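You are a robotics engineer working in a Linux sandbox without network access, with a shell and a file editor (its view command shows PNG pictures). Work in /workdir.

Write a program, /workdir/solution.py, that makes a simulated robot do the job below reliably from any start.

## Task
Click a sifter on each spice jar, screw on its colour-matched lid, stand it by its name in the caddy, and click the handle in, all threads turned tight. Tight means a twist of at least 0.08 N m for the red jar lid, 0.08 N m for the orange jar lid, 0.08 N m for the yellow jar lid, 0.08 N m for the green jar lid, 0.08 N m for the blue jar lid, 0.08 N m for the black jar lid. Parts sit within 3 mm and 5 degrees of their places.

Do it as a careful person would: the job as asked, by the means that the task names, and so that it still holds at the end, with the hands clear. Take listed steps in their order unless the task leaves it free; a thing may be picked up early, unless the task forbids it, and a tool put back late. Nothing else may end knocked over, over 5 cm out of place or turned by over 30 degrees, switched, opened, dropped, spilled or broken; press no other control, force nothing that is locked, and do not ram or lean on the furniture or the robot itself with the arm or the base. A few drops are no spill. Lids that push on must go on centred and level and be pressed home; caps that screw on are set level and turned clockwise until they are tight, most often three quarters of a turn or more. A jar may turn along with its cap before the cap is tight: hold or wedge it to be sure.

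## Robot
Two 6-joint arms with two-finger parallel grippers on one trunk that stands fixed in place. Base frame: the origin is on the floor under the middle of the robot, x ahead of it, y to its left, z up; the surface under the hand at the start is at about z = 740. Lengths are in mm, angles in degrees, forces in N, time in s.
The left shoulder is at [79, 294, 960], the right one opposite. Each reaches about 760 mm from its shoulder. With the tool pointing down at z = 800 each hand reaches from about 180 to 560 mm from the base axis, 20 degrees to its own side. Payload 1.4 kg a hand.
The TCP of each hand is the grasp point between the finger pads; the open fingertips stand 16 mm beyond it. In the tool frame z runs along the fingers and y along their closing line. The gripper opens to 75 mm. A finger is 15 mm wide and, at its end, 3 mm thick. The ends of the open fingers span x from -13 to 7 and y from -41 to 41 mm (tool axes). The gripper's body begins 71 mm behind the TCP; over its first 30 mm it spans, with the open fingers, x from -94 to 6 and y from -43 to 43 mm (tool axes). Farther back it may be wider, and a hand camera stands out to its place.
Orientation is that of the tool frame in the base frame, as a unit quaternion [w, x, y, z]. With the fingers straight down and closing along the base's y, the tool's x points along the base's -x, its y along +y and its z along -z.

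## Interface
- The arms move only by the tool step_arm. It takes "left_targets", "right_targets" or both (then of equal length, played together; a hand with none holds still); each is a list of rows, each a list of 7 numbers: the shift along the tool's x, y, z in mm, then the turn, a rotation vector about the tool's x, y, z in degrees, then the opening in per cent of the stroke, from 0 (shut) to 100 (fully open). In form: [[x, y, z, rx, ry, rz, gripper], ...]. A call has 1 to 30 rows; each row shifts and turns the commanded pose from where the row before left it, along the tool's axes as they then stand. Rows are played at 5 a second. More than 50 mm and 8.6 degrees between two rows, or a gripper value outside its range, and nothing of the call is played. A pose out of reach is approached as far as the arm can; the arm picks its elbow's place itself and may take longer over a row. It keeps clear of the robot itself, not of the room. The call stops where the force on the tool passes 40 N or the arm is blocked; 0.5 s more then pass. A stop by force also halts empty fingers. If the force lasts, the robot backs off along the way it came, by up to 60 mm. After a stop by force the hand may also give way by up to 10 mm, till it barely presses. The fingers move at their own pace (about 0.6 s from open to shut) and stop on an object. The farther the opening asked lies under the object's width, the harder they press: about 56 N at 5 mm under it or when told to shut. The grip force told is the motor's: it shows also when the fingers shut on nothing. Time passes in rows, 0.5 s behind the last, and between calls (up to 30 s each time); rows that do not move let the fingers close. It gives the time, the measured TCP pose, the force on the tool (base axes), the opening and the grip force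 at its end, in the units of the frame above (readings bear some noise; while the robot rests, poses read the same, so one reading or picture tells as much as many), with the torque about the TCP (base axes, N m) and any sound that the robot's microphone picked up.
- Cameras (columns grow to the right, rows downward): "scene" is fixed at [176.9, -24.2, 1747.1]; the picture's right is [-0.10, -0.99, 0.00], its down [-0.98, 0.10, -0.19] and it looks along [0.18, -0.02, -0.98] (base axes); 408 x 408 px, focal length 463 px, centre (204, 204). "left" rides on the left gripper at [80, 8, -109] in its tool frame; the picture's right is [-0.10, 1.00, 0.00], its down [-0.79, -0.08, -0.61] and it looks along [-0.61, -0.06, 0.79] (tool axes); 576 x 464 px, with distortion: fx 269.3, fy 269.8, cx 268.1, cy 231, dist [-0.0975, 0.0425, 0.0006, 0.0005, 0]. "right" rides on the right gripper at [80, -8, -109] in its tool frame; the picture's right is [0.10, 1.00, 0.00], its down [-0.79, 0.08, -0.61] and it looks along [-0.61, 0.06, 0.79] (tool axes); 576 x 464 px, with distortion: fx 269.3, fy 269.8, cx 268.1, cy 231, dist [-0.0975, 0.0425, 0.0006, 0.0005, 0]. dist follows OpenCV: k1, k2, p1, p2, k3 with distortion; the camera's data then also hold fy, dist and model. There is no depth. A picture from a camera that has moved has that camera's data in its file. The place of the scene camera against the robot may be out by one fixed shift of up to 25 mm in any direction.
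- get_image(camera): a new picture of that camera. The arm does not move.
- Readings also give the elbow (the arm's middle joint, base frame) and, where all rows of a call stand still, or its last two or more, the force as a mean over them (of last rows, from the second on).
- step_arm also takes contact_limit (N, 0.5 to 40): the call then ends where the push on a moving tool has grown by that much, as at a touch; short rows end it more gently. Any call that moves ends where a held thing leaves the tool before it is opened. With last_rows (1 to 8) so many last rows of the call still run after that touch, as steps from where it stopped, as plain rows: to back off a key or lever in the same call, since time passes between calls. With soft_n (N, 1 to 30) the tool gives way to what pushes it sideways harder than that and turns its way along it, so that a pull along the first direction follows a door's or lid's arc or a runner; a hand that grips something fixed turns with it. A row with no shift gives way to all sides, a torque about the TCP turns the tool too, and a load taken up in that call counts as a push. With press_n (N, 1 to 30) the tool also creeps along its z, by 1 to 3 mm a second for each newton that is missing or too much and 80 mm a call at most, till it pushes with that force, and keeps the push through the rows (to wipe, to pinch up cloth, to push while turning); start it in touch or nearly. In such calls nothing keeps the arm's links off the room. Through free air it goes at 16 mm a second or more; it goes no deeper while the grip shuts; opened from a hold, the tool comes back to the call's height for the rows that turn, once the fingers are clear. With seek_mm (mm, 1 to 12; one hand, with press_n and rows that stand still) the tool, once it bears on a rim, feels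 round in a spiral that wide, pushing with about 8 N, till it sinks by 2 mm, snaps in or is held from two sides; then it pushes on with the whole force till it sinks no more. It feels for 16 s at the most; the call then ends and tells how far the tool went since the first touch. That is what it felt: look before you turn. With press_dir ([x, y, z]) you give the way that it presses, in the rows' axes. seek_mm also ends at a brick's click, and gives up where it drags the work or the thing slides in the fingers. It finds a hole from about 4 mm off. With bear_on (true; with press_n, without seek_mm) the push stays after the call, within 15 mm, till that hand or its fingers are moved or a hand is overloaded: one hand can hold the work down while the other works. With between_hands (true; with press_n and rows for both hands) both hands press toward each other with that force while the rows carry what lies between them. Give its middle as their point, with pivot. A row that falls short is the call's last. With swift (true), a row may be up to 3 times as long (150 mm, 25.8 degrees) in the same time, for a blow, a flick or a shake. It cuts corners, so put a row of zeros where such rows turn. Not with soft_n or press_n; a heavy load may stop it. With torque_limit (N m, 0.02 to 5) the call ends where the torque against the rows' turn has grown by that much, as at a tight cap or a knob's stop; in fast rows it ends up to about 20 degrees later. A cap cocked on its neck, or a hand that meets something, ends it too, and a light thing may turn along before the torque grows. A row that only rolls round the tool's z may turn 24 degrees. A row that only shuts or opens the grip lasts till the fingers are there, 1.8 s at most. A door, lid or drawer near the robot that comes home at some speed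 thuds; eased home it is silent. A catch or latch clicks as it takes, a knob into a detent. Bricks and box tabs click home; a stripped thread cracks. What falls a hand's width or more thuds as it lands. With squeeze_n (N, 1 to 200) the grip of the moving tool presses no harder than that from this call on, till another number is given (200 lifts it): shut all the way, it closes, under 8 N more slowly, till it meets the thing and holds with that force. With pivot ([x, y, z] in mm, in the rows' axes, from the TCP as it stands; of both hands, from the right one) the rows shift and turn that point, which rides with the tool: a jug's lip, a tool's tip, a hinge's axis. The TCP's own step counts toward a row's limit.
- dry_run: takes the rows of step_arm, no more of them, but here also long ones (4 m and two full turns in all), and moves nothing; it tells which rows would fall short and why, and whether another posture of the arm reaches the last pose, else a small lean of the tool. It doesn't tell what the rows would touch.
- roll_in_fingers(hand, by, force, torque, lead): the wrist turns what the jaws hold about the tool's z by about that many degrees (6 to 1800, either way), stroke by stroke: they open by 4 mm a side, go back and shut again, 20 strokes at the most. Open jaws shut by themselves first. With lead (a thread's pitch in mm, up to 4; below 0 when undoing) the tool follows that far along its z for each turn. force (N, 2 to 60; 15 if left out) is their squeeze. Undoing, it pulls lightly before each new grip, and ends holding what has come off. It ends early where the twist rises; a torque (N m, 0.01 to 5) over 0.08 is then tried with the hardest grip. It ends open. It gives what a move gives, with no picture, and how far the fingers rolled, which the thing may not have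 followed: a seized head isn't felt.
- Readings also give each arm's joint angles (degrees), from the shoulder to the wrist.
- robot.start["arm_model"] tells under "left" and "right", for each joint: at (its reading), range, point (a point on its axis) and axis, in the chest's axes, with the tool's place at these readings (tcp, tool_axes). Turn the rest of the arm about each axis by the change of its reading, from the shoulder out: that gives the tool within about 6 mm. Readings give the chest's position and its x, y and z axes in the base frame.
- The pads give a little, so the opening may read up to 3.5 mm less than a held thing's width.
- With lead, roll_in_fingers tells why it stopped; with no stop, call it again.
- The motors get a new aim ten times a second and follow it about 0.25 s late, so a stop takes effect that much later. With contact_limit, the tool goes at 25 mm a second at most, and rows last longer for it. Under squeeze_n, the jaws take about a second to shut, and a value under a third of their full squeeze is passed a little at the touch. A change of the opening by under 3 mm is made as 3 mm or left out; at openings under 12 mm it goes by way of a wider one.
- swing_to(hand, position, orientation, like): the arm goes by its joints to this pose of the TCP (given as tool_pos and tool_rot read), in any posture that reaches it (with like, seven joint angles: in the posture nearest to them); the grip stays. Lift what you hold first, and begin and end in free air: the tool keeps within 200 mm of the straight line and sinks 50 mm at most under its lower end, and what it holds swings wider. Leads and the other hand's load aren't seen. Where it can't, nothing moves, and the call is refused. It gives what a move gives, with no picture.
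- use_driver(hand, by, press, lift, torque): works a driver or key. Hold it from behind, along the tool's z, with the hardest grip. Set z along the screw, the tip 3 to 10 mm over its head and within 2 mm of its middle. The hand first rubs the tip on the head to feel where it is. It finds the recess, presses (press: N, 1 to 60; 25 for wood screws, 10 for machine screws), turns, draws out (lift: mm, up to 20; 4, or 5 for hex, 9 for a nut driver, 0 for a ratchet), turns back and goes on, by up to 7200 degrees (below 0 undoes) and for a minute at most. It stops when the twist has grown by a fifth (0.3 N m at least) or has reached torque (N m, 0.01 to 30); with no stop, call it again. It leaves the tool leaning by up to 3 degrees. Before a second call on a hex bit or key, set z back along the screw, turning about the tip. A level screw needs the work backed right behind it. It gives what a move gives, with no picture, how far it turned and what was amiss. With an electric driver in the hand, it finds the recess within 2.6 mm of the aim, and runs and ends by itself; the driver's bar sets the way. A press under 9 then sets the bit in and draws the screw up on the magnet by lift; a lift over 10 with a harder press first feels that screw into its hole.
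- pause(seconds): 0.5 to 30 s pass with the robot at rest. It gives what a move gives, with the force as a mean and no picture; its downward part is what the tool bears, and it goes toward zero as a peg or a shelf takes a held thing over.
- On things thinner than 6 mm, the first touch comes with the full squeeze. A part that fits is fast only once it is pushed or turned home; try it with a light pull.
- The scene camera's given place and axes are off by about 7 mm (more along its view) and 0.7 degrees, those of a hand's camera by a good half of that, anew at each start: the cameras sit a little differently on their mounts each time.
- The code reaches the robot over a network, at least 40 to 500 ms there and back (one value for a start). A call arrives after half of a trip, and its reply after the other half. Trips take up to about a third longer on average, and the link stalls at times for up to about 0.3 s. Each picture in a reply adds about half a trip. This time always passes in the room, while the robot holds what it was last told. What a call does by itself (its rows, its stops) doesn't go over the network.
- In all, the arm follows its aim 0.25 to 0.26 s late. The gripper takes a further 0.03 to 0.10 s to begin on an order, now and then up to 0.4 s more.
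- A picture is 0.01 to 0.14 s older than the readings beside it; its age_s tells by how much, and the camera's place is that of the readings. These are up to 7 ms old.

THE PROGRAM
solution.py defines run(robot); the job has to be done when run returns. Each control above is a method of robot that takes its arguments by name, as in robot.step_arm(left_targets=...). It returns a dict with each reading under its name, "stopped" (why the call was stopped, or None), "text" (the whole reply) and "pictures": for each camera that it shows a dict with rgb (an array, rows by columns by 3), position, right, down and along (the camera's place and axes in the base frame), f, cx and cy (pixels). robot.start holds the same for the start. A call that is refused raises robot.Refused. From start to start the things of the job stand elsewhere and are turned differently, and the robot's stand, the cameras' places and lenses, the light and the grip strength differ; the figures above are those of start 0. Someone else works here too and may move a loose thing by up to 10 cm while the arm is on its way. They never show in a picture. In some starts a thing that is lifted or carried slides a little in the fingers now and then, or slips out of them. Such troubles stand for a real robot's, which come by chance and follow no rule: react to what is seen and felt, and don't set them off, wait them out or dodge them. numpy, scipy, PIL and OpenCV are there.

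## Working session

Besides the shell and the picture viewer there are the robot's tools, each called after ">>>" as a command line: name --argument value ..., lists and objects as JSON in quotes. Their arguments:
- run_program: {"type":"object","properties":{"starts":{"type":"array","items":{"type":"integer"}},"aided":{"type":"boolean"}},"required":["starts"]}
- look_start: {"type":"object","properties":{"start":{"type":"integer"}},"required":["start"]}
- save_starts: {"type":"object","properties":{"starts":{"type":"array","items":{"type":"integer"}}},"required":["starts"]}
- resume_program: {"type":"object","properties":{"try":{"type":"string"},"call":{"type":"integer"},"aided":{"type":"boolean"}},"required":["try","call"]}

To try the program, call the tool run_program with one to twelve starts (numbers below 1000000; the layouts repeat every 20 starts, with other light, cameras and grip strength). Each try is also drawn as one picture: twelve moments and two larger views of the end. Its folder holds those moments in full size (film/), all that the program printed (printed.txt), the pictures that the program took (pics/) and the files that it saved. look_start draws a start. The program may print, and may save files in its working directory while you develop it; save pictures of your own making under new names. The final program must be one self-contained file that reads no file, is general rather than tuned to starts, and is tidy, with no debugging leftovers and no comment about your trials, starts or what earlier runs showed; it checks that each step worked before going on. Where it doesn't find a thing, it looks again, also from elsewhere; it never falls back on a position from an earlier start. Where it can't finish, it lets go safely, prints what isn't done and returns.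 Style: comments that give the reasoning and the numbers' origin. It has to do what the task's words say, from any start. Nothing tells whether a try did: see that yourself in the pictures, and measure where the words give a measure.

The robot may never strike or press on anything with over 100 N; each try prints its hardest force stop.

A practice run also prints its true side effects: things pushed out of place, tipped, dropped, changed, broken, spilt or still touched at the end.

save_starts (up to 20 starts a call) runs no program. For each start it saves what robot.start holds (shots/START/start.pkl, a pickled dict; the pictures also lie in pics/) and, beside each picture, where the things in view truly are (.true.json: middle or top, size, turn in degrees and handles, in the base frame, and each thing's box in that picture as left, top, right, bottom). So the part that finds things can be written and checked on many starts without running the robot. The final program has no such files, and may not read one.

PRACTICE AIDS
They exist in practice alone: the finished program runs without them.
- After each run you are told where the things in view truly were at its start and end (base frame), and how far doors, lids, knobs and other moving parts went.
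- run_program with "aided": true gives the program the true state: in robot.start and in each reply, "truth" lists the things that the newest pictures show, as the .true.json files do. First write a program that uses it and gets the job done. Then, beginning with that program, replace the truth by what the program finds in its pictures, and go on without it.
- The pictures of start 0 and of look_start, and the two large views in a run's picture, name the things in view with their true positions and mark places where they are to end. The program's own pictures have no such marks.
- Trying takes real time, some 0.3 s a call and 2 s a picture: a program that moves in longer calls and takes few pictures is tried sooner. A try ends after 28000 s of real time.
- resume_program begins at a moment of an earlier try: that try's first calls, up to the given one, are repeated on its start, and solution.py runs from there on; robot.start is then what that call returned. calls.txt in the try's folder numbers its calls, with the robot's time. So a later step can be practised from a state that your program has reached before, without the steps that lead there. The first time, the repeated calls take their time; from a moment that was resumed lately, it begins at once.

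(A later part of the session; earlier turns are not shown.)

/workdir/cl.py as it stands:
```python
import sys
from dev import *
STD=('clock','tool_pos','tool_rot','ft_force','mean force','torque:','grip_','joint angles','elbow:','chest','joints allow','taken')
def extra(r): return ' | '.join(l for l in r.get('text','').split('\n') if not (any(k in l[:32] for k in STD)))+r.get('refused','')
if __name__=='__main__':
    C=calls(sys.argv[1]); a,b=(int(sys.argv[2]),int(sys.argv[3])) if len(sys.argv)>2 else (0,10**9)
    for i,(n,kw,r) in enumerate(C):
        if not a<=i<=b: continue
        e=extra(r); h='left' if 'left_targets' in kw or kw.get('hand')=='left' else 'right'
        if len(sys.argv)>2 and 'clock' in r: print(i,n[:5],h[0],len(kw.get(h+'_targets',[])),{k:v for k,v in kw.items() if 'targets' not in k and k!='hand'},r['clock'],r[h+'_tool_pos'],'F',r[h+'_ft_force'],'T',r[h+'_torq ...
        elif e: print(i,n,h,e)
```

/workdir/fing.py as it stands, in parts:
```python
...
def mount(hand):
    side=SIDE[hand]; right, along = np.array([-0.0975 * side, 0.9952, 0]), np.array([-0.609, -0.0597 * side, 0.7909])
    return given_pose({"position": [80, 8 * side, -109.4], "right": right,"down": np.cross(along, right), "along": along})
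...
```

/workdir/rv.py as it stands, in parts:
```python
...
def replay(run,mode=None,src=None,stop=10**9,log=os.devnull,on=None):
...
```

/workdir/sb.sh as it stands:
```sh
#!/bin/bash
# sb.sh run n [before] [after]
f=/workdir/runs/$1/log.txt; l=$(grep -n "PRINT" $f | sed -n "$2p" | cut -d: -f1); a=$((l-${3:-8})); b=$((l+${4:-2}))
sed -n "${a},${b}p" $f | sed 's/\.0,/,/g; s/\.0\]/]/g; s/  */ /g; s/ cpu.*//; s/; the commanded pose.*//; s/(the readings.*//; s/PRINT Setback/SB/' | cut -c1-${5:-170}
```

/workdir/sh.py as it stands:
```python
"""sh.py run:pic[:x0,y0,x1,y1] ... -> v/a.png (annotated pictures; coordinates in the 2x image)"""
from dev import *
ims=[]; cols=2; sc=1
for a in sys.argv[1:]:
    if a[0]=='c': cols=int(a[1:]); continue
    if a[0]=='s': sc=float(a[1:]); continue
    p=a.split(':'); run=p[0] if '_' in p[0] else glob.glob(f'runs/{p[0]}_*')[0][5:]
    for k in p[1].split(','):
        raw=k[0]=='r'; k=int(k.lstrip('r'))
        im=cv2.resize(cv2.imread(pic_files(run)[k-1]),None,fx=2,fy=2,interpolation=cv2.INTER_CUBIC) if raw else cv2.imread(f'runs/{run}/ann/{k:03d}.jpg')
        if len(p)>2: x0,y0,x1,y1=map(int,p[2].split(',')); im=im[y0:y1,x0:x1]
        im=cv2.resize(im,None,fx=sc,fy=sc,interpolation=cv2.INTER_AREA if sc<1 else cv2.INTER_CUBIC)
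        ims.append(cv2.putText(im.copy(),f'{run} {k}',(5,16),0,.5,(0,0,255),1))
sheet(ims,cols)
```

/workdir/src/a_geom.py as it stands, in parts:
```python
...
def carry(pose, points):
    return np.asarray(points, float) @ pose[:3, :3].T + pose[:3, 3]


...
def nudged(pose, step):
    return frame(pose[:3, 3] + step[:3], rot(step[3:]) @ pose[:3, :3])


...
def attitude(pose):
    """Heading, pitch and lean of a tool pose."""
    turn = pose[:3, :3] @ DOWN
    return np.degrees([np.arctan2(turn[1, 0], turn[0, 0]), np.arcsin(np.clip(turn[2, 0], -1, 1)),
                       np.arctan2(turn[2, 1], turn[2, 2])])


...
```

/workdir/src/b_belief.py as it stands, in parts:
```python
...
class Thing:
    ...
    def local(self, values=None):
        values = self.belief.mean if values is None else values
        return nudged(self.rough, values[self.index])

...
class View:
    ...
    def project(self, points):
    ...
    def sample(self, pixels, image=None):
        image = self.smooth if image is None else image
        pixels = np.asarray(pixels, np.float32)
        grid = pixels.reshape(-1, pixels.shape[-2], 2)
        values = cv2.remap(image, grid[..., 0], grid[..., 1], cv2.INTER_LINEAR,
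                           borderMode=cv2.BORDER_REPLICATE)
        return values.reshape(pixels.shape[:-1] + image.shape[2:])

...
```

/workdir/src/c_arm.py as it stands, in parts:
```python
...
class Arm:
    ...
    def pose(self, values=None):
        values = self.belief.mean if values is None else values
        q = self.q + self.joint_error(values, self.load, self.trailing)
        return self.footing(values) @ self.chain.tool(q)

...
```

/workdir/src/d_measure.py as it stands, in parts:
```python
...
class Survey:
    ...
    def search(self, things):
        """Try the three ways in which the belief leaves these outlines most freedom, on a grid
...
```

View /workdir/v/a.png

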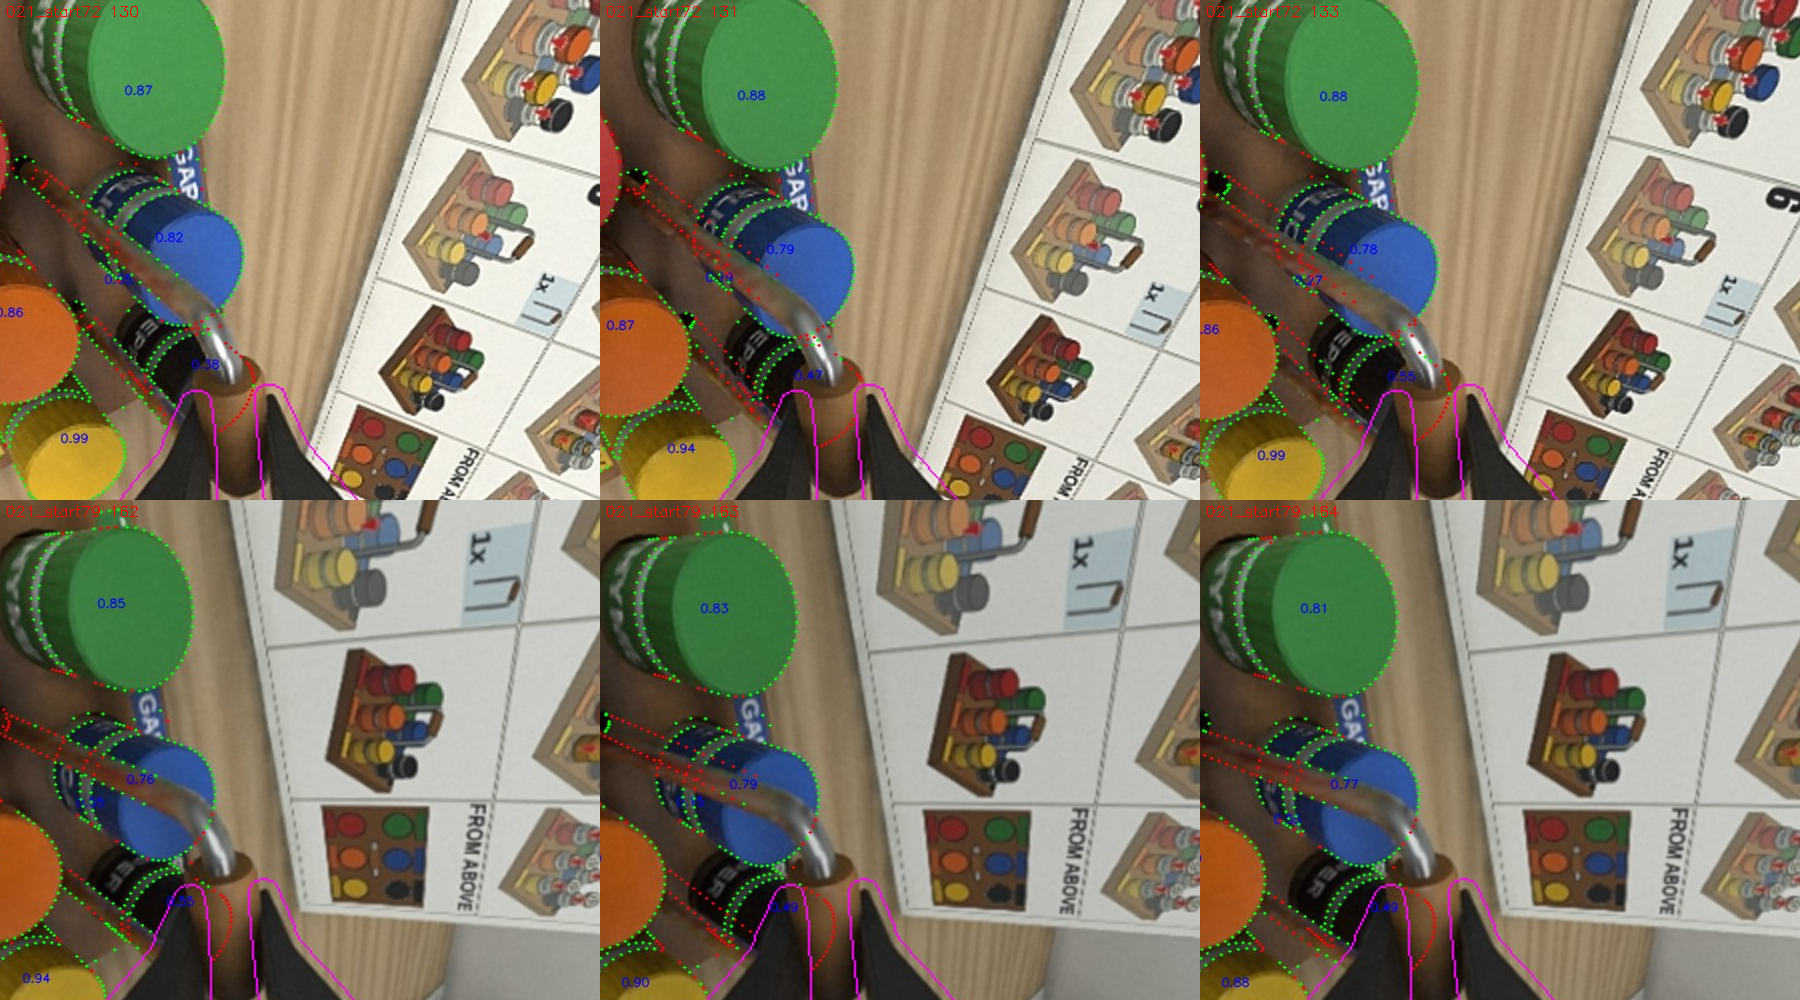

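```bash
cd /workdir; ./sb.sh 021_start74 2 32 14 190 | sed 's/dhand/dh/; s/n=[0-9]* sup=//'; 
```

```text
[89|193] pic 28 right 0.89 dh [0. 0.4 0.4] held 0.96 d[-0.2 0.1 0.2 0. -0.7 -0. ]
[91|195] pic 29 right 0.89 dh [-0.1 -0.5 -0. ] held 0.96 d[-0.2 -0. -0. 0. -0.2 -0. ]
[91|195] settled [-0.1 -0.3 -0.4] rot [-0.2 -0.2 -0.1]
[93|199] bear F=4 miss [ 0.3 0.4 -0.6] z=72.4 hd=12 ft [-0.8 0. 3.3] tq=-0.040 w=36.5 
[93|199] press_home R [ 504.7 -209.9 830.1] (22,27,32)
[94|202] bear F=0 miss [ 0.9 0.6 -1.2] z=71.1 hd=11 ft [-3.2 -0.6 1. ] tq=0.020 w=36.5 snap
[97|205] pic 30 right 0.90 dh [-0.3 0.2 -0.1]
[97|205] --- next (plan 1.3s)
[97|205] click_sifter sifter black jar R 0 27.5 -5.1
[97|205] pick R sifter 0 27.5
[99|210] pic 31 right 1.00 dh [-0.1 0. 0.2]
[101|212] pic 32 right 0.99 dh [-0.2 -0.2 0.2]
[102|214] settled [-0.7 0.5 -1.1] rot [-0.2 0.2 -0.1]
[104|216] clasped w=35.8 local [-1.8 -0. 16. ]
[104|216] insert R black jar 80.0 73.0
[106|221] pic 33 right 0.92 dh [0. 0.2 0.1] held 0.85 d[ 0.2 -0. 0.2 0.1 0.1 0. ]
[108|224] pic 34 right 0.93 dh [-0. -0.6 0.1] held 1.00 d[ 0.3 -0. -0.4 0.1 0.6 0. ]
[112|229] settled [ 0.6 0.3 -0.8] rot [-0.1 0.3 -0.1]
[115|233] pic 35 right 0.98 dh [ 0.1 -0.4 -0.5] held 1.00 d[ 0.3 -0. -0.4 0.1 0.5 0. ]
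[116|234] settled [-0.2 -0.2 -0.3] rot [-0. 0.7 -0. ]
[119|238] pic 36 right 0.94 dh [ 0.2 -0. 0.1] held 0.96 d[ 0.2 -0. -0.2 0. 0.1 -0. ]
[120|239] settled [ 0.3 -0.4 -0.5] rot [-0.1 0.3 -0.2]
[123|243] pic 37 right 0.95 dh [-0. 0.7 0.1] held 0.96 d[ 0.1 -0. -0.2 0. 0.2 0. ]
[127|248] settled [ 1.1 -0.3 0.1] rot [ 0. 0.1 -0.5]
[130|252] pic 38 right 0.95 dh [-0.3 -0.1 0. ] held 0.96 d[ 0.1 -0. -0.1 0. 0. -0. ]
[131|254] settled [ 0.4 0.1 -0.4] rot [-0. 0.1 0. ]
[134|257] pic 39 right 0.95 dh [0.4 0.5 0. ] held 0.96 d[ 0. -0. -0. 0. -0. -0.]
[136|260] settled [-0.4 0.3 -0.5] rot [ 0.1 -0.2 -0.1]
[139|264] pic 40 right 0.95 dh [-0.3 -0.6 -0.2] held 1.00 d[ 0.1 -0. -0.1 0. 0.1 0. ]
[140|265] settled [ 0.3 0.3 -0.7] rot [0.1 0.3 0.3]
[143|269] pic 41 right 0.96 dh [0.3 0.7 0. ] held 0.96 d[ 0.1 -0. -0.2 0. 0. -0. ]
[147|274] settled [ 1. 0.6 -0.1] rot [0.1 0.2 0.2]
[148|277] SB: the sifter keeps landing on the rim of the black jar.
[148|277] put_back R
[148|277] set_down R [ 324. -360. 740.] -12.8
[150|280] pic 42 right 0.92 dh [0.3 0.1 0.1] held 0.88 d[-0.1 0. 0.3 0. -0.2 -0. ]
[152|283] pic 43 right 0.98 dh [ 0.3 -0.1 0.1] held 1.00 d[-0.2 -0. 0. 0. -0.2 -0. ]
[156|289] pic 44 right 0.98 dh [-0.4 0.4 -0.2]
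[156|289] --- next (plan 1.4s)
[156|289] click_sifter sifter red jar R 0 -12.8 -19.2
[156|289] pick R sifter 0 -12.8
[158|292] pic 45 right 0.97 dh [0.7 0. 0.1]
[160|295] pic 46 right 0.98 dh [0. 0.1 0.1]
[161|297] settled [-0.6 -0.7 -0.8] rot [ 0. 0.2 -0.1]
[163|299] clasped w=35.8 local [-1.8 0. 15.3]
[163|299] insert R red jar 80.0 73.0
[165|304] pic 47 right 0.88 dh [ 0. 0.5 -0.2] held 0.85 d[-0.1 -0.1 -0. 0.1 0.3 0. ]
```

```bash
cd /workdir; python cl.py 021_start74 102 120 | cut -c1-160; for r in 77:4 83:1; do ./sb.sh 021_start${r%:*} ${r#*:} 26 0 150 | grep -v settled | head -9; done; grep -h "clasped w=3" runs/021_*/log.txt | awk '{print $3}' | sort | uniq -c; python sh.py c3 s1.5 021_start74:29,34,r34:380,150,780,550 021_start74:r29,r35,r41:380,150,780,550
```

```text
102 step_ r 6 {} 214.1 [310.8, -172.2, 757.4] F [-1.3, -0.3, 1.6] T [0.01, 0.03, 0.04] w 51.5 
103 step_ r 1 {'squeeze_n': 45} 215.3 [310.4, -172.4, 757.1] F [0.1, 0.2, 2.2] T [0.0, -0.08, 0.0] w 35.8 
104 step_ r 2 {} 216.3 [310.4, -172.4, 757.0] F [1.2, 0.7, 2.8] T [0.03, -0.06, -0.01] w 35.8 
105 step_ r 21 {} 221.2 [457.6, -337.7, 857.3] F [0.5, -0.1, 1.3] T [-0.01, 0.05, -0.01] w 35.8 
107 step_ r 6 {} 223.7 [457.7, -337.4, 841.7] F [-0.6, 0.6, 1.1] T [0.0, 0.0, 0.0] w 35.8 
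109 step_ r 3 {} 225.4 [457.7, -337.4, 838.1] F [2.5, 0.1, -0.2] T [0.01, 0.02, -0.01] w 35.8 
110 step_ r 3 {} 226.6 [457.8, -337.8, 838.4] F [4.5, 0.0, -1.5] T [-0.01, 0.03, 0.0] w 35.8 
111 step_ r 3 {} 227.9 [457.7, -337.0, 838.6] F [1.7, -0.9, -0.4] T [-0.02, 0.01, 0.07] w 35.8 
112 step_ r 3 {} 229.1 [458.1, -337.2, 839.2] F [1.9, -1.0, -0.5] T [0.0, -0.01, -0.02] w 35.8 
113 step_ r 8 {} 231.4 [459.6, -337.2, 837.6] F [2.4, -1.0, 5.4] T [-0.02, 0.09, 0.01] w 35.8 
114 step_ r 3 {} 232.6 [457.0, -336.5, 840.1] F [0.4, -0.4, -0.8] T [-0.03, -0.02, -0.02] w 35.8 
116 step_ r 3 {} 234.3 [457.5, -337.0, 839.8] F [-1.7, 0.3, -0.8] T [-0.01, 0.03, -0.02] w 35.8 
117 step_ r 8 {} 236.6 [459.3, -337.3, 837.4] F [3.2, 0.2, 4.5] T [0.02, 0.08, -0.01] w 35.8 
118 step_ r 2 {} 237.6 [456.9, -336.5, 838.5] F [2.1, 0.4, -0.9] T [0.01, -0.01, -0.02] w 35.8 
120 step_ r 3 {} 239.4 [458.0, -337.9, 839.0] F [-1.8, 0.1, -0.9] T [-0.02, -0.01, -0.03] w 35.8 
[245|584] clasped w=36.0 local [-3.2 0. 18.2]
[245|584] insert R black jar 80.0 73.0
[247|591] pic 77 right n=7 sup=1.00 dhand [ 0.4 -0.8 -0.1] held 0.79 d[0.3 0.3 0. 0. 0.7 0. ]
[249|594] pic 78 right n=6 sup=1.00 dhand [-0.6 0.1 0.2] held 1.00 d[ 0.5 -0. -0.5 0. 1.6 0. ]
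[252|601] bear F=4 miss [-0.3 0.3 2.2] z=74.7 hd=140 ft [ 0.1 -0.8 4. ] tq=-0.030 w=36.0 
[254|603] pic 79 right n=6 sup=1.00 dhand [ 1.1 -1.1 -0.1] held 0.89 d[ 0.5 0. -0.5 -0. 1.2 -0. ]
[258|611] bear F=4 miss [0.1 0.7 2.3] z=74.8 hd=140 ft [-1.3 -1.5 4.3] tq=-0.010 w=36.0 
[260|612] pic 80 right n=6 sup=1.00 dhand [ 0.4 -0.5 -0.1] held 0.89 d[ 0.4 -0. -0.5 -0. 0.9 -0. ]
[266|624] bear F=4 miss [ 1.2 -0.9 2.9] z=75.4 hd=140 ft [-1.1 -0.3 4.3] tq=0.000 w=36.0 
[164|320] click_sifter sifter yellow jar R 0 45.8 11.2
[164|320] pick R sifter 0 45.8
[166|325] pic 49 right n=5 sup=0.98 dhand [-0.1 -0. -0.1]
[168|327] pic 50 right n=3 sup=0.98 dhand [ 0.1 -0.2 -0. ]
[173|334] clasped w=35.6 local [ 1.4 0. 19. ]
[173|334] insert R yellow jar 80.0 73.0
[175|339] pic 51 right n=5 sup=0.92 dhand [-0.7 -0.6 0.8] held 0.67 d[-1.1 0. -1.3 -0. 0.1 0. ]
[177|342] pic 52 right n=5 sup=0.86 dhand [-0.1 -0.2 0. ] held 0.78 d[ 0.5 -0. -0.8 -0. 0.8 0. ]
[184|351] pic 53 right n=5 sup=0.84 dhand [-0.6 0. -0.1] held 0.78 d[ 0.5 -0. -0.7 -0. 0.6 0. ]
      2 w=35.5
      5 w=35.6
      2 w=35.7
     11 w=35.8
      5 w=35.9
      5 w=36.0
      2 w=36.1
      8 w=36.2
      6 w=36.3
      6 w=36.4
     12 w=36.5
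      8 w=36.6
      1 w=36.7
```

View /workdir/v/a.png

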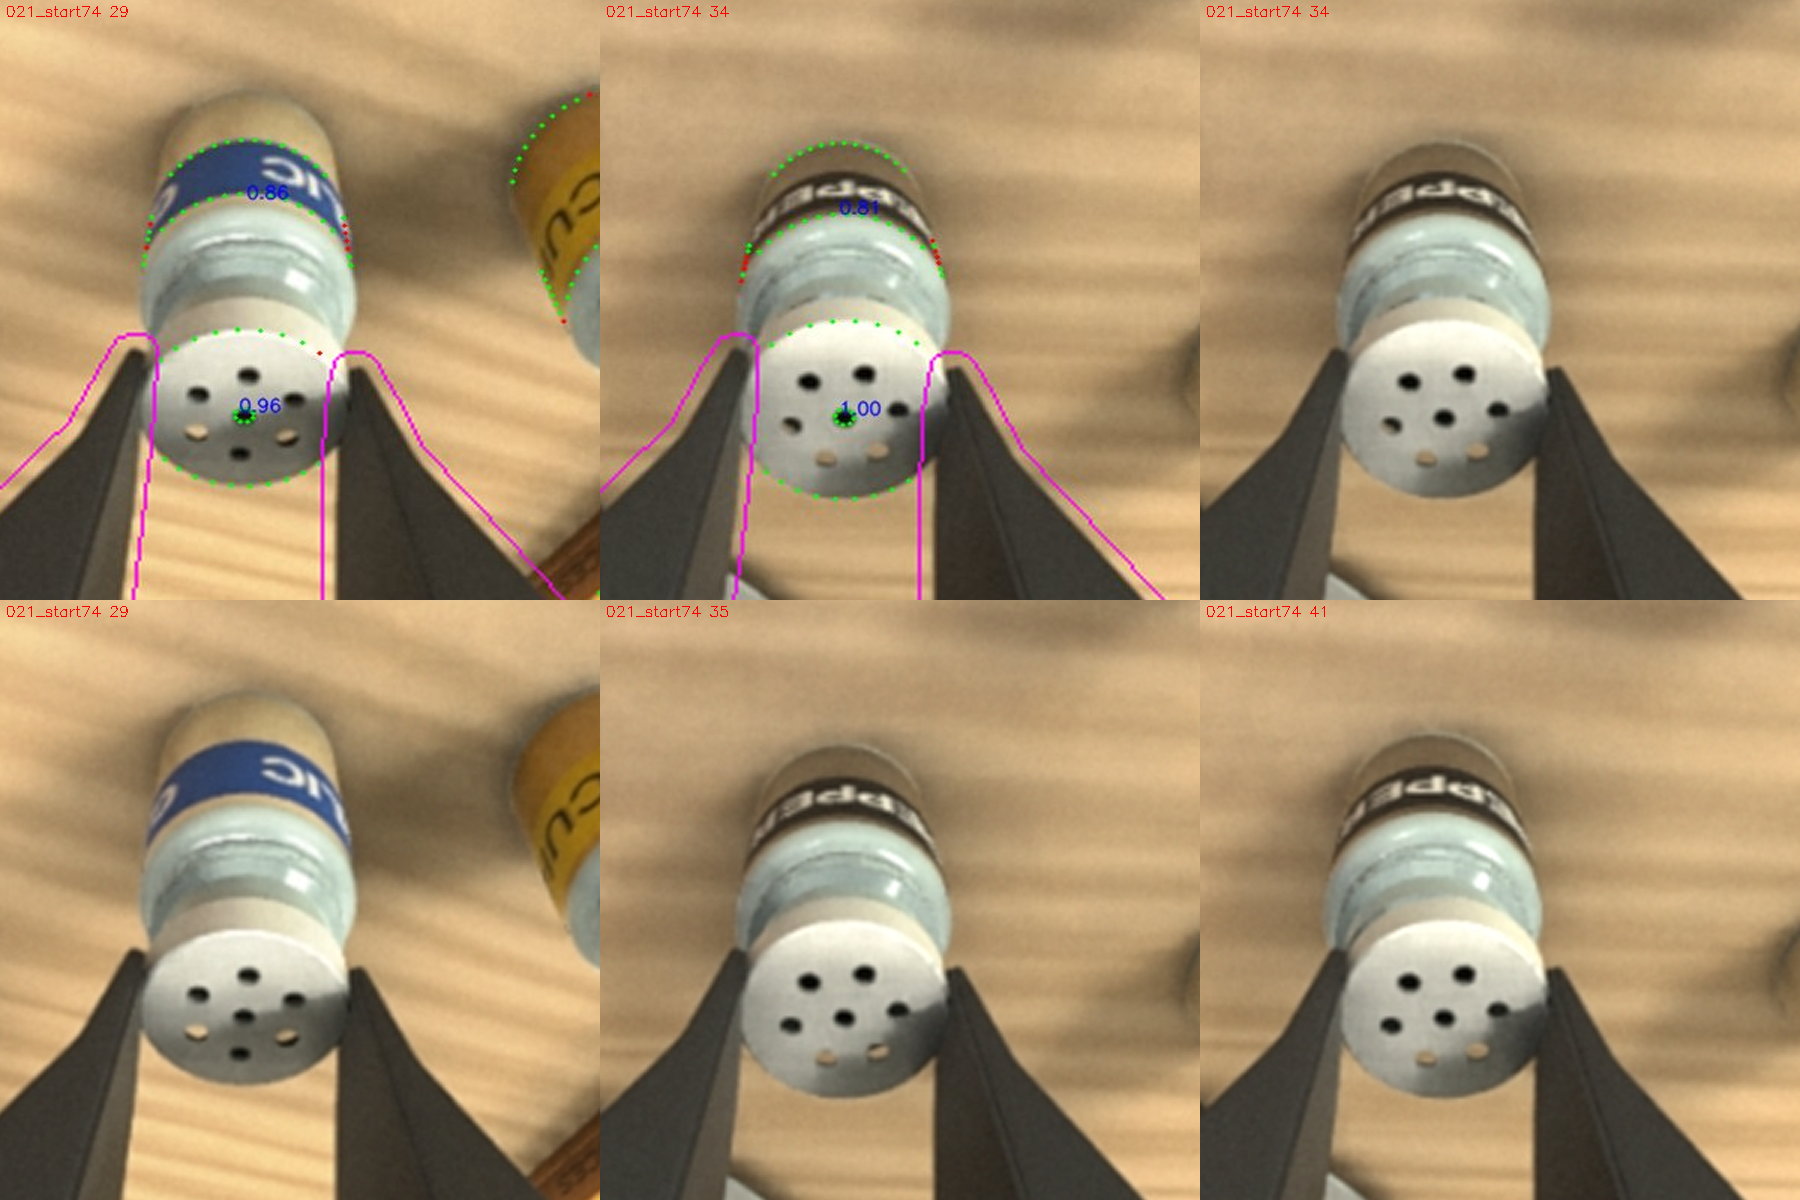

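```bash
cd /workdir; cat > t17.py <<'E'
"""true pose of held sifters, from the picture: free fit of top ring + holes"""
import sys,trial,dev,numpy as np,cv2,pickle,rv
from scipy.optimize import least_squares
def analyse(run):
    rows=[]; last=[None]
    def on(S,j,sv,R):
        for a in j.arms:
            if a.held is not None and a.held.kind=='sifter' and a.mount[0] in sv.camera_index:
                t=a.held; v=sv.view; P=t.pose()
                key=(id(t),a.held_width)
                # holes
                g=np.stack(np.meshgrid(np.arange(-14,14,.25),np.arange(-14,14,.25),indexing='ij'),-1)
                pts=S.carry(P,np.dstack([g,np.full(g.shape[:2],9.)]))
                im=v.sample(v.project(pts)).mean(-1)
                bg=cv2.medianBlur(np.clip(im,0,255).astype(np.uint8),41).astype(float)
                d=np.abs(bg-im)/(bg+10); d=cv2.GaussianBlur(d,(0,0),2)
                from scipy import ndimage
                lab,n=ndimage.label(d>0.13); cs=[]
                for k in range(1,n+1):
                    m=lab==k
                    if 40<m.sum()<700: cs.append((g[m]*d[m][:,None]).sum(0)/d[m].sum())
                if len(cs)<6: continue
                cs=np.array(cs); c=cs[np.argmin(np.linalg.norm(cs,axis=1))]; ring=[p for p in cs if 7<np.linalg.norm(p-c)<12.5]
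                if len(ring)<5: continue
                an=np.arctan2(*(np.array(ring)-c).T[::-1]); ph=np.angle(np.exp(6j*an).sum())/6
                k=np.round((an-ph)/(np.pi/3)); model=np.vstack([[0,0,9],np.c_[9.7*np.cos(ph+k*np.pi/3),9.7*np.sin(ph+k*np.pi/3),np.full(len(k),9)]])
                px=v.project(S.carry(P,np.c_[np.vstack([c,ring]),np.full(len(ring)+1,9)]))
                H=a.pose(); L=t.local()
                def res(x): return np.r_[(v.project(S.carry(H@S.nudged(L,x),model))-px).ravel(),x[1]*.5,x[3]*.3]
                r=least_squares(res,np.zeros(6)); Lf=S.nudged(L,r.x)
                tilt=lambda L:np.degrees(np.arctan2(-L[0,2],-L[2,2]))
                print(run[-2:],'pic',R.k,a.hand[0],'w %.1f'%a.held_width,'pitch %.0f'%S.attitude(H)[1],'est',L[:3,3].round(1),'tilt %.1f'%tilt(L),'| fit',Lf[:3,3].round(1),'tilt %.1f'%tilt(Lf),'rms %.2f'%np.sqrt(np.mean(r.fun**2)),'' if key==last[0] else 'NEW',flush=True); last[0]=key
        if all(x.top for x in j.jars): raise dev.End()
    rv.replay(run,on=on)
for run in sys.argv[1:]: analyse(run)
E
(OMP_NUM_THREADS=1 python t17.py 021_start74 > /tmp/a1 2>&1 & OMP_NUM_THREADS=1 python t17.py 021_start83 > /tmp/a2 2>&1; wait); cat /tmp/a1 /tmp/a2 | sed 's/  */ /g'
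```

```text
Setback: the right arm stopped in row 6 (right hand): the held thing left the tool.
74 pic 33 r w 35.8 pitch -0 est [-1.7 -0. 16.3] tilt -0.1 | fit [-4.1 0.3 17.9] tilt -4.0 rms 0.50 NEW
74 pic 34 r w 35.8 pitch -0 est [-1.4 -0. 15.9] tilt 0.5 | fit [ 0.6 0.4 12.7] tilt 3.4 rms 1.75 
74 pic 35 r w 35.8 pitch 0 est [-1.1 -0.1 15.5] tilt 1.0 | fit [-2.2 0.1 16.3] tilt -0.7 rms 0.37 
74 pic 36 r w 35.8 pitch 1 est [-0.9 -0.1 15.3] tilt 1.1 | fit [-13.4 0.2 31.5] tilt -7.6 rms 1.79 
74 pic 37 r w 35.8 pitch 1 est [-0.8 -0.1 15.1] tilt 1.3 | fit [-3.7 0.1 19.2] tilt 2.7 rms 2.12 
74 pic 38 r w 35.8 pitch 1 est [-0.7 -0.1 15. ] tilt 1.3 | fit [-1.2 0. 15.1] tilt 0.6 rms 0.43 
74 pic 39 r w 35.8 pitch 1 est [-0.7 -0.1 15. ] tilt 1.3 | fit [ 5.3 -0.5 6.8] tilt 5.8 rms 1.04 
74 pic 40 r w 35.8 pitch 1 est [-0.6 -0.1 14.9] tilt 1.4 | fit [-1.7 0.1 15.9] tilt 0.4 rms 0.34 
74 pic 41 r w 35.8 pitch 1 est [-0.4 -0.1 14.7] tilt 1.4 | fit [ 5.7 -0.6 6.3] tilt 6.1 rms 1.04 
Setback: the sifter keeps landing on the rim of the black jar.
74 pic 43 r w 35.8 pitch 1 est [-0.8 -0.1 15. ] tilt 1.0 | fit [-9.7 1.7 25.4] tilt -5.1 rms 1.59 
74 pic 48 r w 35.8 pitch 1 est [-2.1 -0. 15.4] tilt -0.3 | fit [-9.6 0.8 22.8] tilt -12.0 rms 0.53 
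74 pic 52 r w 35.8 pitch 0 est [-1.6 -0. 15.6] tilt 0.4 | fit [ 6.6 -0.4 4.9] tilt 14.3 rms 2.18 NEW
74 pic 57 r w 35.8 pitch 20 est [ 2.7 -0.1 17.7] tilt 20.0 | fit [ 0.1 0.2 21.3] tilt 20.2 rms 0.67 NEW
74 pic 58 r w 35.8 pitch 20 est [ 2.6 -0.1 17.9] tilt 19.9 | fit [-0.5 0.4 22.1] tilt 18.0 rms 0.32 
74 pic 67 r w 35.5 pitch 29 est [ 4.7 0.1 17.7] tilt 27.6 | fit [ 2.6 0.3 20.8] tilt 29.1 rms 0.22 NEW
74 pic 68 r w 35.5 pitch 27 est [ 4.6 0.1 17.6] tilt 28.4 | fit [ 2.7 0.3 20.6] tilt 27.7 rms 0.29 
83 pic 26 r w 36.3 pitch -12 est [-4. 0.1 16.1] tilt -11.9 | fit [-6.4 0.3 18.8] tilt -13.2 rms 0.20 NEW
83 pic 27 r w 36.3 pitch -12 est [-3.9 0.1 16. ] tilt -11.5 | fit [-6.2 0.2 19.1] tilt -11.1 rms 0.09 
83 pic 31 r w 35.8 pitch -12 est [-3.5 0.2 16.7] tilt -11.7 | fit [-0.7 0.5 14.6] tilt -3.3 rms 1.53 NEW
83 pic 32 r w 35.8 pitch -12 est [-3.3 0.2 16.5] tilt -11.2 | fit [-3.5 0.3 17.7] tilt -7.1 rms 0.29 
83 pic 36 r w 36.4 pitch -12 est [-3.1 0.1 16.8] tilt -11.2 | fit [-1.6 0.4 17. ] tilt -1.7 rms 1.78 NEW
83 pic 41 r w 36.3 pitch -0 est [-1.2 0. 16. ] tilt -0.1 | fit [-6.2 0.7 20.6] tilt -8.5 rms 0.32 NEW
83 pic 42 r w 36.3 pitch 0 est [-1.2 0.1 16. ] tilt -0.3 | fit [-4.1 1.3 18.9] tilt -2.8 rms 1.66 
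83 pic 46 r w 36.1 pitch 0 est [-1.4 0.1 18.2] tilt -0.5 | fit [-5.6 0.6 22.9] tilt -4.9 rms 0.15 NEW
83 pic 47 r w 36.1 pitch -0 est [-1.5 0.1 18.2] tilt -0.9 | fit [-2.1 0.7 18. ] tilt -1.7 rms 1.39 
83 pic 51 r w 35.6 pitch 1 est [ 0.2 0. 17.8] tilt 0.7 | fit [-2.6 0.3 20.2] tilt -2.3 rms 0.44 NEW
83 pic 52 r w 35.6 pitch 1 est [ 0.7 0. 17. ] tilt 1.6 | fit [-4.7 0.6 23.6] tilt -3.9 rms 0.76 
83 pic 53 r w 35.6 pitch 1 est [ 1.2 0. 16.3] tilt 2.1 | fit [-1.9 0.3 20.2] tilt 0.2 rms 0.09 
83 pic 54 r w 35.6 pitch 2 est [ 1.6 0. 15.8] tilt 2.2 | fit [-3.8 0.4 21.3] tilt -5.7 rms 0.67 
83 pic 56 r w 35.6 pitch 2 est [ 2. -0. 15.3] tilt 2.6 | fit [-3.8 0.4 21.4] tilt -5.2 rms 0.70 
83 pic 57 r w 35.6 pitch 2 est [ 2.1 -0. 15.1] tilt 2.6 | fit [ 1.6 0.6 15.8] tilt 7.2 rms 1.61 
83 pic 58 r w 35.6 pitch 2 est [ 2.2 -0. 14.9] tilt 2.6 | fit [-1.8 0.5 20.1] tilt 0.3 rms 0.55 
Setback: the sifter keeps landing on the rim of the yellow jar.
83 pic 65 r w 35.8 pitch 0 est [-1.4 0.1 15.7] tilt -0.1 | fit [-3.7 0.2 18.3] tilt -1.6 rms 0.76 NEW
83 pic 66 r w 35.8 pitch -0 est [-1.4 0.1 15.5] tilt 0.0 | fit [-2.6 0.2 17.2] tilt 0.6 rms 0.25 
```

```bash
cd /workdir; cat > t18.py <<'E'
import re,glob,sys,numpy as np
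for b in sys.argv[1:]:
  out=[]
  for f in sorted(glob.glob(f'runs/{b}*/log.txt')):
    L=open(f).read().split('--- next')
    for s in L:
        m=re.search(r'click_sifter sifter (\w+) jar (\w) (-?\d+)',s)
        c=re.search(r'clasped w=([\d.]+) local \[(.*?)\]',s)
        if not(m and c) or 'insert' not in s: continue
        ins=s[s.index('insert'):].split('press_home')[0].split('put_back')[0]
        z=re.findall(r'bear F=4 .*?z=([\d.]+)',ins)
        pre=re.findall(r'settled \[(.*?)\]',s[:s.index('clasped')])
        out.append((float(c.group(1)),f[-10:-8],m.group(2),int(m.group(3)),ins.count('settled'),z[-1:] ,len(re.findall('bear F=0',s)),'snap' in s,pre[-1]))
  for o in sorted(out):
    if o[4]!=1 or not o[7] or o[6]>1: print(*o)
  print(b,len(out),'widths',np.unique([o[0] for o in out],return_counts=True))
E
python t18.py 020 021
```

```text
35.7 71 R 20 2 ['73.1'] 1 True -0.1 -0.8  0.3
35.9 62 R -12 4 ['76.4'] 1 True -0.4  0.  -0.2
36.2 60 R 0 3 ['73.5'] 1 True -0.7 -0.3 -1. 
36.2 60 R 10 3 ['72.6'] 1 True  0.5 -0.7 -0.1
36.2 64 R 0 3 ['72.6'] 1 True -1.2 -0.3  0.1
36.2 68 R 0 2 ['74.1'] 1 True -0.6 -0.5 -0. 
36.3 69 R 20 3 ['73.3'] 1 True -1.1 -0.9 -0.4
36.4 65 R 10 0 [] 0 False -1.   0.3 -0.8
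36.4 70 R 0 2 ['72.9'] 1 True -0.6 -0.4 -0.3
36.5 64 R -12 1 ['73.7'] 3 False -0.7 -1.4 -0.6
36.5 67 R 35 2 ['78.6'] 0 False -1.  -0.4 -0.5
36.5 68 R 10 2 ['73.1'] 1 True -0.6 -0.8 -1. 
36.6 69 R 0 2 ['72.3'] 1 True -0.1 -0.7 -0.5
36.6 69 R 0 2 ['73.9'] 1 True  0.6 -0.7  0.4
36.7 65 R 0 2 ['72.6'] 1 True  1.3 -0.5 -0.4
36.7 68 R 0 4 ['72.6'] 1 True -0.   0.6 -1. 
020 67 widths (array([35.7, 35.8, 35.9, 36. , 36.1, 36.2, 36.3, 36.4, 36.5, 36.6, 36.7,
       36.8]), array([ 2,  2,  8,  7,  3,  8,  2,  9, 10,  8,  6,  2]))
35.6 83 R 0 8 ['76.2'] 0 False -0.5 -0.5  0.1
35.8 74 R 0 8 [] 0 False -0.7  0.5 -1.1
35.8 80 R 0 2 ['73.3'] 1 True -1.   0.2 -0.3
35.8 82 R 20 2 ['72.9'] 1 True  0.2 -0.3  0.8
35.9 72 R 0 2 ['72.6'] 1 True  0.  -0.3 -0.1
35.9 73 R 0 2 ['73.2'] 1 True  0.   0.5 -0.8
35.9 73 R 0 5 ['73.0'] 1 True -0.2  0.6  0.3
35.9 79 R 0 2 ['73.7'] 1 True  0.5 -0.7 -0.2
36.0 77 R -12 8 ['76.9'] 0 False  0.7 -0.2  0.1
36.0 77 R 10 3 ['74.9'] 1 True -0.9  0.1 -0.6
36.2 72 R 0 2 ['72.7'] 1 True 0.5 0.6 0.9
36.2 80 R 0 2 ['73.2'] 1 True -0.2  0.3 -1.1
36.4 77 R 0 5 ['74.0'] 1 True  1.3  0.6 -0.5
36.5 79 R 0 3 ['73.6'] 1 True -0.2 -0.8 -0.9
36.5 79 R 10 5 ['73.2'] 1 True 0.2 0.6 0.7
36.6 78 R -12 2 ['73.7'] 1 True  0.3 -0.6 -0.7
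021 73 widths (array([35.5, 35.6, 35.7, 35.8, 35.9, 36. , 36.1, 36.2, 36.3, 36.4, 36.5,
       36.6, 36.7]), array([ 2,  5,  2, 11,  5,  5,  2,  8,  6,  6, 12,  8,  1]))
```

```bash
cd /workdir; cat > t19.py <<'E'
import re,glob,sys,numpy as np
for f in sorted(glob.glob('runs/02[01]*/log.txt')):
    kind=None; first=False
    for l in open(f):
        m=re.search(r'pick \w (?:\w+ )?(jar|lid|sifter) (-?\d+)',l)
        if m: kind=m.group(1)+' '+m.group(2); n=0
        if 'fit_handle' in l: kind='handle'
        m=re.search(r'pic (\d+) .* held ([\d.]+) d\[(.*?)\]',l)
        if m and kind!='handle' and 'scene' not in l:
            d=np.array(m.group(3).split(),float); n+=1
            if np.linalg.norm(d[:3])>2.0 or abs(d[4])>2 or float(m.group(2))<.5: print(f[-10:-8],'pic',m.group(1),kind,'n',n,m.group(2),d)
E
python t19.py | awk '{c[$1]++; if(c[$1]<9) print}' | sed 's/  */ /g'
```

```text
60 pic 29 sifter 0 n 3 0.77 [0. 0. 0. 0. 2.9 0. ]
60 pic 39 sifter 10 n 3 0.44 [-0.3 0. 0.4 0. 2.7 0. ]
60 pic 40 sifter 10 n 4 0.93 [ 0.4 0. 0. -0.2 3.1 0.1]
60 pic 41 sifter 10 n 5 0.63 [ 0.8 -0. -0.9 -0.1 3.2 0. ]
60 pic 74 lid 28 n 1 1.00 [-2.3 0. -1.2 -0.1 -0.8 0. ]
61 pic 86 lid 0 n 3 1.00 [-1.4 -0. 0.1 0. -2.3 -0. ]
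61 pic 103 jar 35 n 3 0.47 [ 2.1 -0.1 -2.8 -0. 2. 0. ]
61 pic 104 jar 35 n 4 0.58 [ 3.4 0.2 -1.4 0.1 1.9 -0. ]
61 pic 109 jar 40 n 3 0.15 [-0. -0. 0. -0. 0. 0.]
61 pic 110 jar 40 n 4 0.16 [ 0. -0. -0. -0. 0. 0.]
61 pic 111 jar 40 n 5 0.11 [ 0. -0. -0. -0. 0. 0.]
61 pic 112 jar 40 n 6 0.52 [ 7.1 0.1 -0.8 -0. 3.4 0. ]
62 pic 29 sifter -12 n 1 0.25 [0. 0. 0. 0. 0. 0.]
62 pic 30 sifter -12 n 2 0.64 [ 2.7 -0.3 1.5 -0.1 1.6 -0. ]
62 pic 132 jar 10 n 1 0.93 [ 1.7 1.1 -0.5 -0.6 1.2 0.1]
62 pic 134 jar 10 n 3 0.92 [ 3.8 0. -1.2 -0.1 2.7 -0. ]
62 pic 135 jar 10 n 4 0.94 [ 2.2 -0. -0.9 -0. 1.5 -0. ]
62 pic 136 jar 10 n 5 0.86 [ 2.4 -0.1 -0.6 0. 1.9 -0. ]
62 pic 137 jar 10 n 6 0.90 [ 2.2 -0.1 -1.3 0. 1.6 -0. ]
62 pic 138 jar 10 n 7 0.92 [ 1.9 -0.1 -0.7 0. 1.4 -0. ]
63 pic 16 jar 10 n 1 0.22 [0. 0. 0. 0. 0. 0.]
63 pic 17 jar 10 n 2 0.91 [-0.6 0.1 2.7 -0.1 -2.2 0. ]
64 pic 44 sifter 0 n 3 0.96 [ 0.2 -0. 0.1 0. 2.5 0. ]
64 pic 65 lid 35 n 1 0.21 [0. 0. 0. 0. 0. 0.]
64 pic 66 lid 35 n 2 0.18 [0. 0. 0. 0. 0. 0.]
64 pic 67 lid 35 n 3 1.00 [ 7.9 0.5 10.6 -0.9 -1.5 0.6]
64 pic 74 lid 0 n 1 0.74 [-0.3 0.1 2.6 -0. 0.9 0. ]
64 pic 99 jar 20 n 5 0.88 [ 2. 0.1 -1. -0. 1.5 0. ]
64 pic 120 jar 20 n 10 0.93 [ 2. -0. -0.9 0. 1.6 0. ]
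64 pic 129 jar 35 n 1 0.90 [ 1.6 0.2 -2. -0.1 0.5 0.1]
65 pic 21 sifter 10 n 1 0.71 [ 2.2 0.1 1.2 0.1 0.2 -0. ]
65 pic 34 sifter 0 n 3 0.04 [-0. 0. 0. 0. 0. 0.]
65 pic 35 sifter 0 n 4 1.00 [ 4.1 -0.1 -0.5 0. -1.7 -0. ]
65 pic 54 lid 45 n 1 0.97 [-2.3 0.4 1. -0.1 -0.2 0.2]
65 pic 116 jar 0 n 1 0.97 [ 2. -0.5 0.7 0.3 1.3 -0. ]
66 pic 84 lid 0 n 5 1.00 [ 0. 0. -0.1 -0. 2.6 -0. ]
66 pic 166 lid 0 n 1 0.66 [-0.2 0. -2.2 0. -0.8 -0. ]
66 pic 168 lid 0 n 3 0.59 [-2.1 0. 1.3 0. 0.3 0. ]
67 pic 62 sifter 35 n 4 0.42 [-0.2 -0. -0.1 0. -0.7 -0. ]
67 pic 63 sifter 35 n 5 0.46 [ 0.3 -0. -0.4 -0. 0.2 0. ]
67 pic 64 sifter 35 n 6 0.48 [ 9. -0.1 -2.8 -0.1 2.5 0.1]
67 pic 65 sifter 35 n 7 0.42 [ 1.5 0.1 -2.4 -0. 0.6 0. ]
67 pic 66 sifter 35 n 8 0.50 [-1.7 0. -3.8 0. 2. -0. ]
68 pic 32 sifter 0 n 3 0.93 [ 0.2 0. 0. 0. 2.6 -0. ]
68 pic 33 sifter 0 n 4 0.48 [-0.2 0. 0.4 -0. 2.7 0. ]
68 pic 34 sifter 0 n 5 0.81 [ 0.3 0.1 0.2 0. 3. -0. ]
68 pic 35 sifter 0 n 6 0.73 [-0.1 0. 0.2 0. 2.7 -0. ]
68 pic 48 sifter 10 n 3 1.00 [ 0.2 0. 0.1 -0.1 2.6 0. ]
68 pic 63 lid 0 n 1 0.97 [-1.6 -0.1 -1.6 -0. -0.8 -0. ]
68 pic 67 lid 20 n 1 0.17 [0. 0. 0. 0. 0. 0.]
68 pic 68 lid 20 n 2 0.60 [ -5.8 -0.1 2.2 0.1 -15. -0. ]
69 pic 31 sifter 20 n 3 0.48 [ 1.1 0. 0.2 -0.1 1.5 0. ]
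69 pic 32 sifter 20 n 4 0.52 [-0.6 0. -0.2 -0.1 4.3 0. ]
69 pic 33 sifter 20 n 5 0.28 [-0. -0. -0. -0. -0. 0.]
69 pic 34 sifter 20 n 6 0.52 [-4.1 -0. -1.5 -0. -1.1 0. ]
69 pic 48 sifter 0 n 3 0.56 [-0.6 0. 0.3 -0. 2.1 0. ]
70 pic 44 sifter 0 n 3 0.58 [-0.1 0.1 0. 0. 2.5 0. ]
70 pic 81 lid 0 n 3 0.13 [-0. 0. 0. -0. -0. 0.]
70 pic 82 lid 0 n 4 0.93 [-3.7 0.1 -0.8 0. -9.2 0. ]
70 pic 116 lid 0 n 3 0.90 [-0.4 0. 0. -0. -2.3 -0. ]
70 pic 122 jar 35 n 3 0.93 [ 2.5 0.1 -2. -0.1 2.2 0. ]
70 pic 123 jar 35 n 4 0.89 [ 2.6 0.1 -2.1 -0. 2.3 0. ]
70 pic 124 jar 35 n 5 0.92 [ 2.5 0.2 -2.3 -0.1 2.4 0. ]
70 pic 126 jar 35 n 7 0.60 [ 2.6 0.1 -2.4 0. 2.3 -0. ]
71 pic 93 jar 35 n 3 0.42 [ 5.3 -0. -4.2 0. 5.3 -0. ]
71 pic 94 jar 35 n 4 0.90 [ 2.8 0.1 -2.8 -0. 2.1 0. ]
71 pic 103 jar 20 n 3 0.90 [ 4.3 0. -1.8 -0. 3.4 0. ]
71 pic 104 jar 20 n 4 0.83 [ 4.1 -0. -2. 0. 3.6 -0. ]
75 pic 265 jar 50 n 1 0.07 [0. 0. 0. 0. 0. 0.]
75 pic 266 jar 50 n 2 0.08 [0. 0. 0. 0. 0. 0.]
75 pic 267 jar 50 n 3 0.55 [12.8 -0.9 5.7 0. 0.6 -0.1]
75 pic 269 jar 50 n 4 0.64 [-2.4 -0.3 1.5 0.3 -2.2 -0.3]
76 pic 140 jar 10 n 2 0.93 [ 2.2 -0. -0.5 0. 1.6 -0. ]
78 pic 34 sifter -12 n 1 0.39 [0. 0. 0. 0. 0. 0.]
78 pic 35 sifter -12 n 2 0.70 [-1.5 -0.1 -1.7 0. -0.8 0. ]
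78 pic 116 lid 0 n 1 0.66 [-2.1 -0.1 -0.3 0. -0.7 0. ]
79 pic 21 jar 50 n 1 0.16 [0. 0. 0. 0. 0. 0.]
79 pic 22 jar 50 n 2 0.71 [ 2.3 0. 3.7 0. -0.8 -0. ]
79 pic 29 sifter 0 n 3 0.44 [-0.7 0. 0.3 0. 1.8 0. ]
79 pic 30 sifter 0 n 4 0.69 [ 0.7 0. 0.4 -0.1 4. 0. ]
79 pic 52 sifter 0 n 4 0.70 [-0.2 0. 0.3 0. 2.1 0. ]
79 pic 90 lid 50 n 1 0.00 [0. 0. 0. 0. 0. 0.]
79 pic 91 lid 50 n 2 0.97 [-3.2 0.2 -1.1 -0. 0.4 0. ]
79 pic 155 jar 0 n 1 0.96 [ 2. -0.3 0.2 0.3 1.5 -0. ]
80 pic 73 lid 0 n 1 1.00 [-1.9 0.1 -1.4 -0. -0.3 0. ]
82 pic 13 jar 40 n 1 0.13 [0. 0. 0. 0. 0. 0.]
82 pic 14 jar 40 n 2 0.86 [ 3.6 -0.2 4.4 0.1 -0.7 -0.1]
82 pic 84 lid 0 n 1 0.80 [-2.5 0. -0.6 -0. -0.7 0. ]
82 pic 119 jar 10 n 2 0.90 [ 2.1 -0.1 -0.6 0.1 1.6 -0. ]
```

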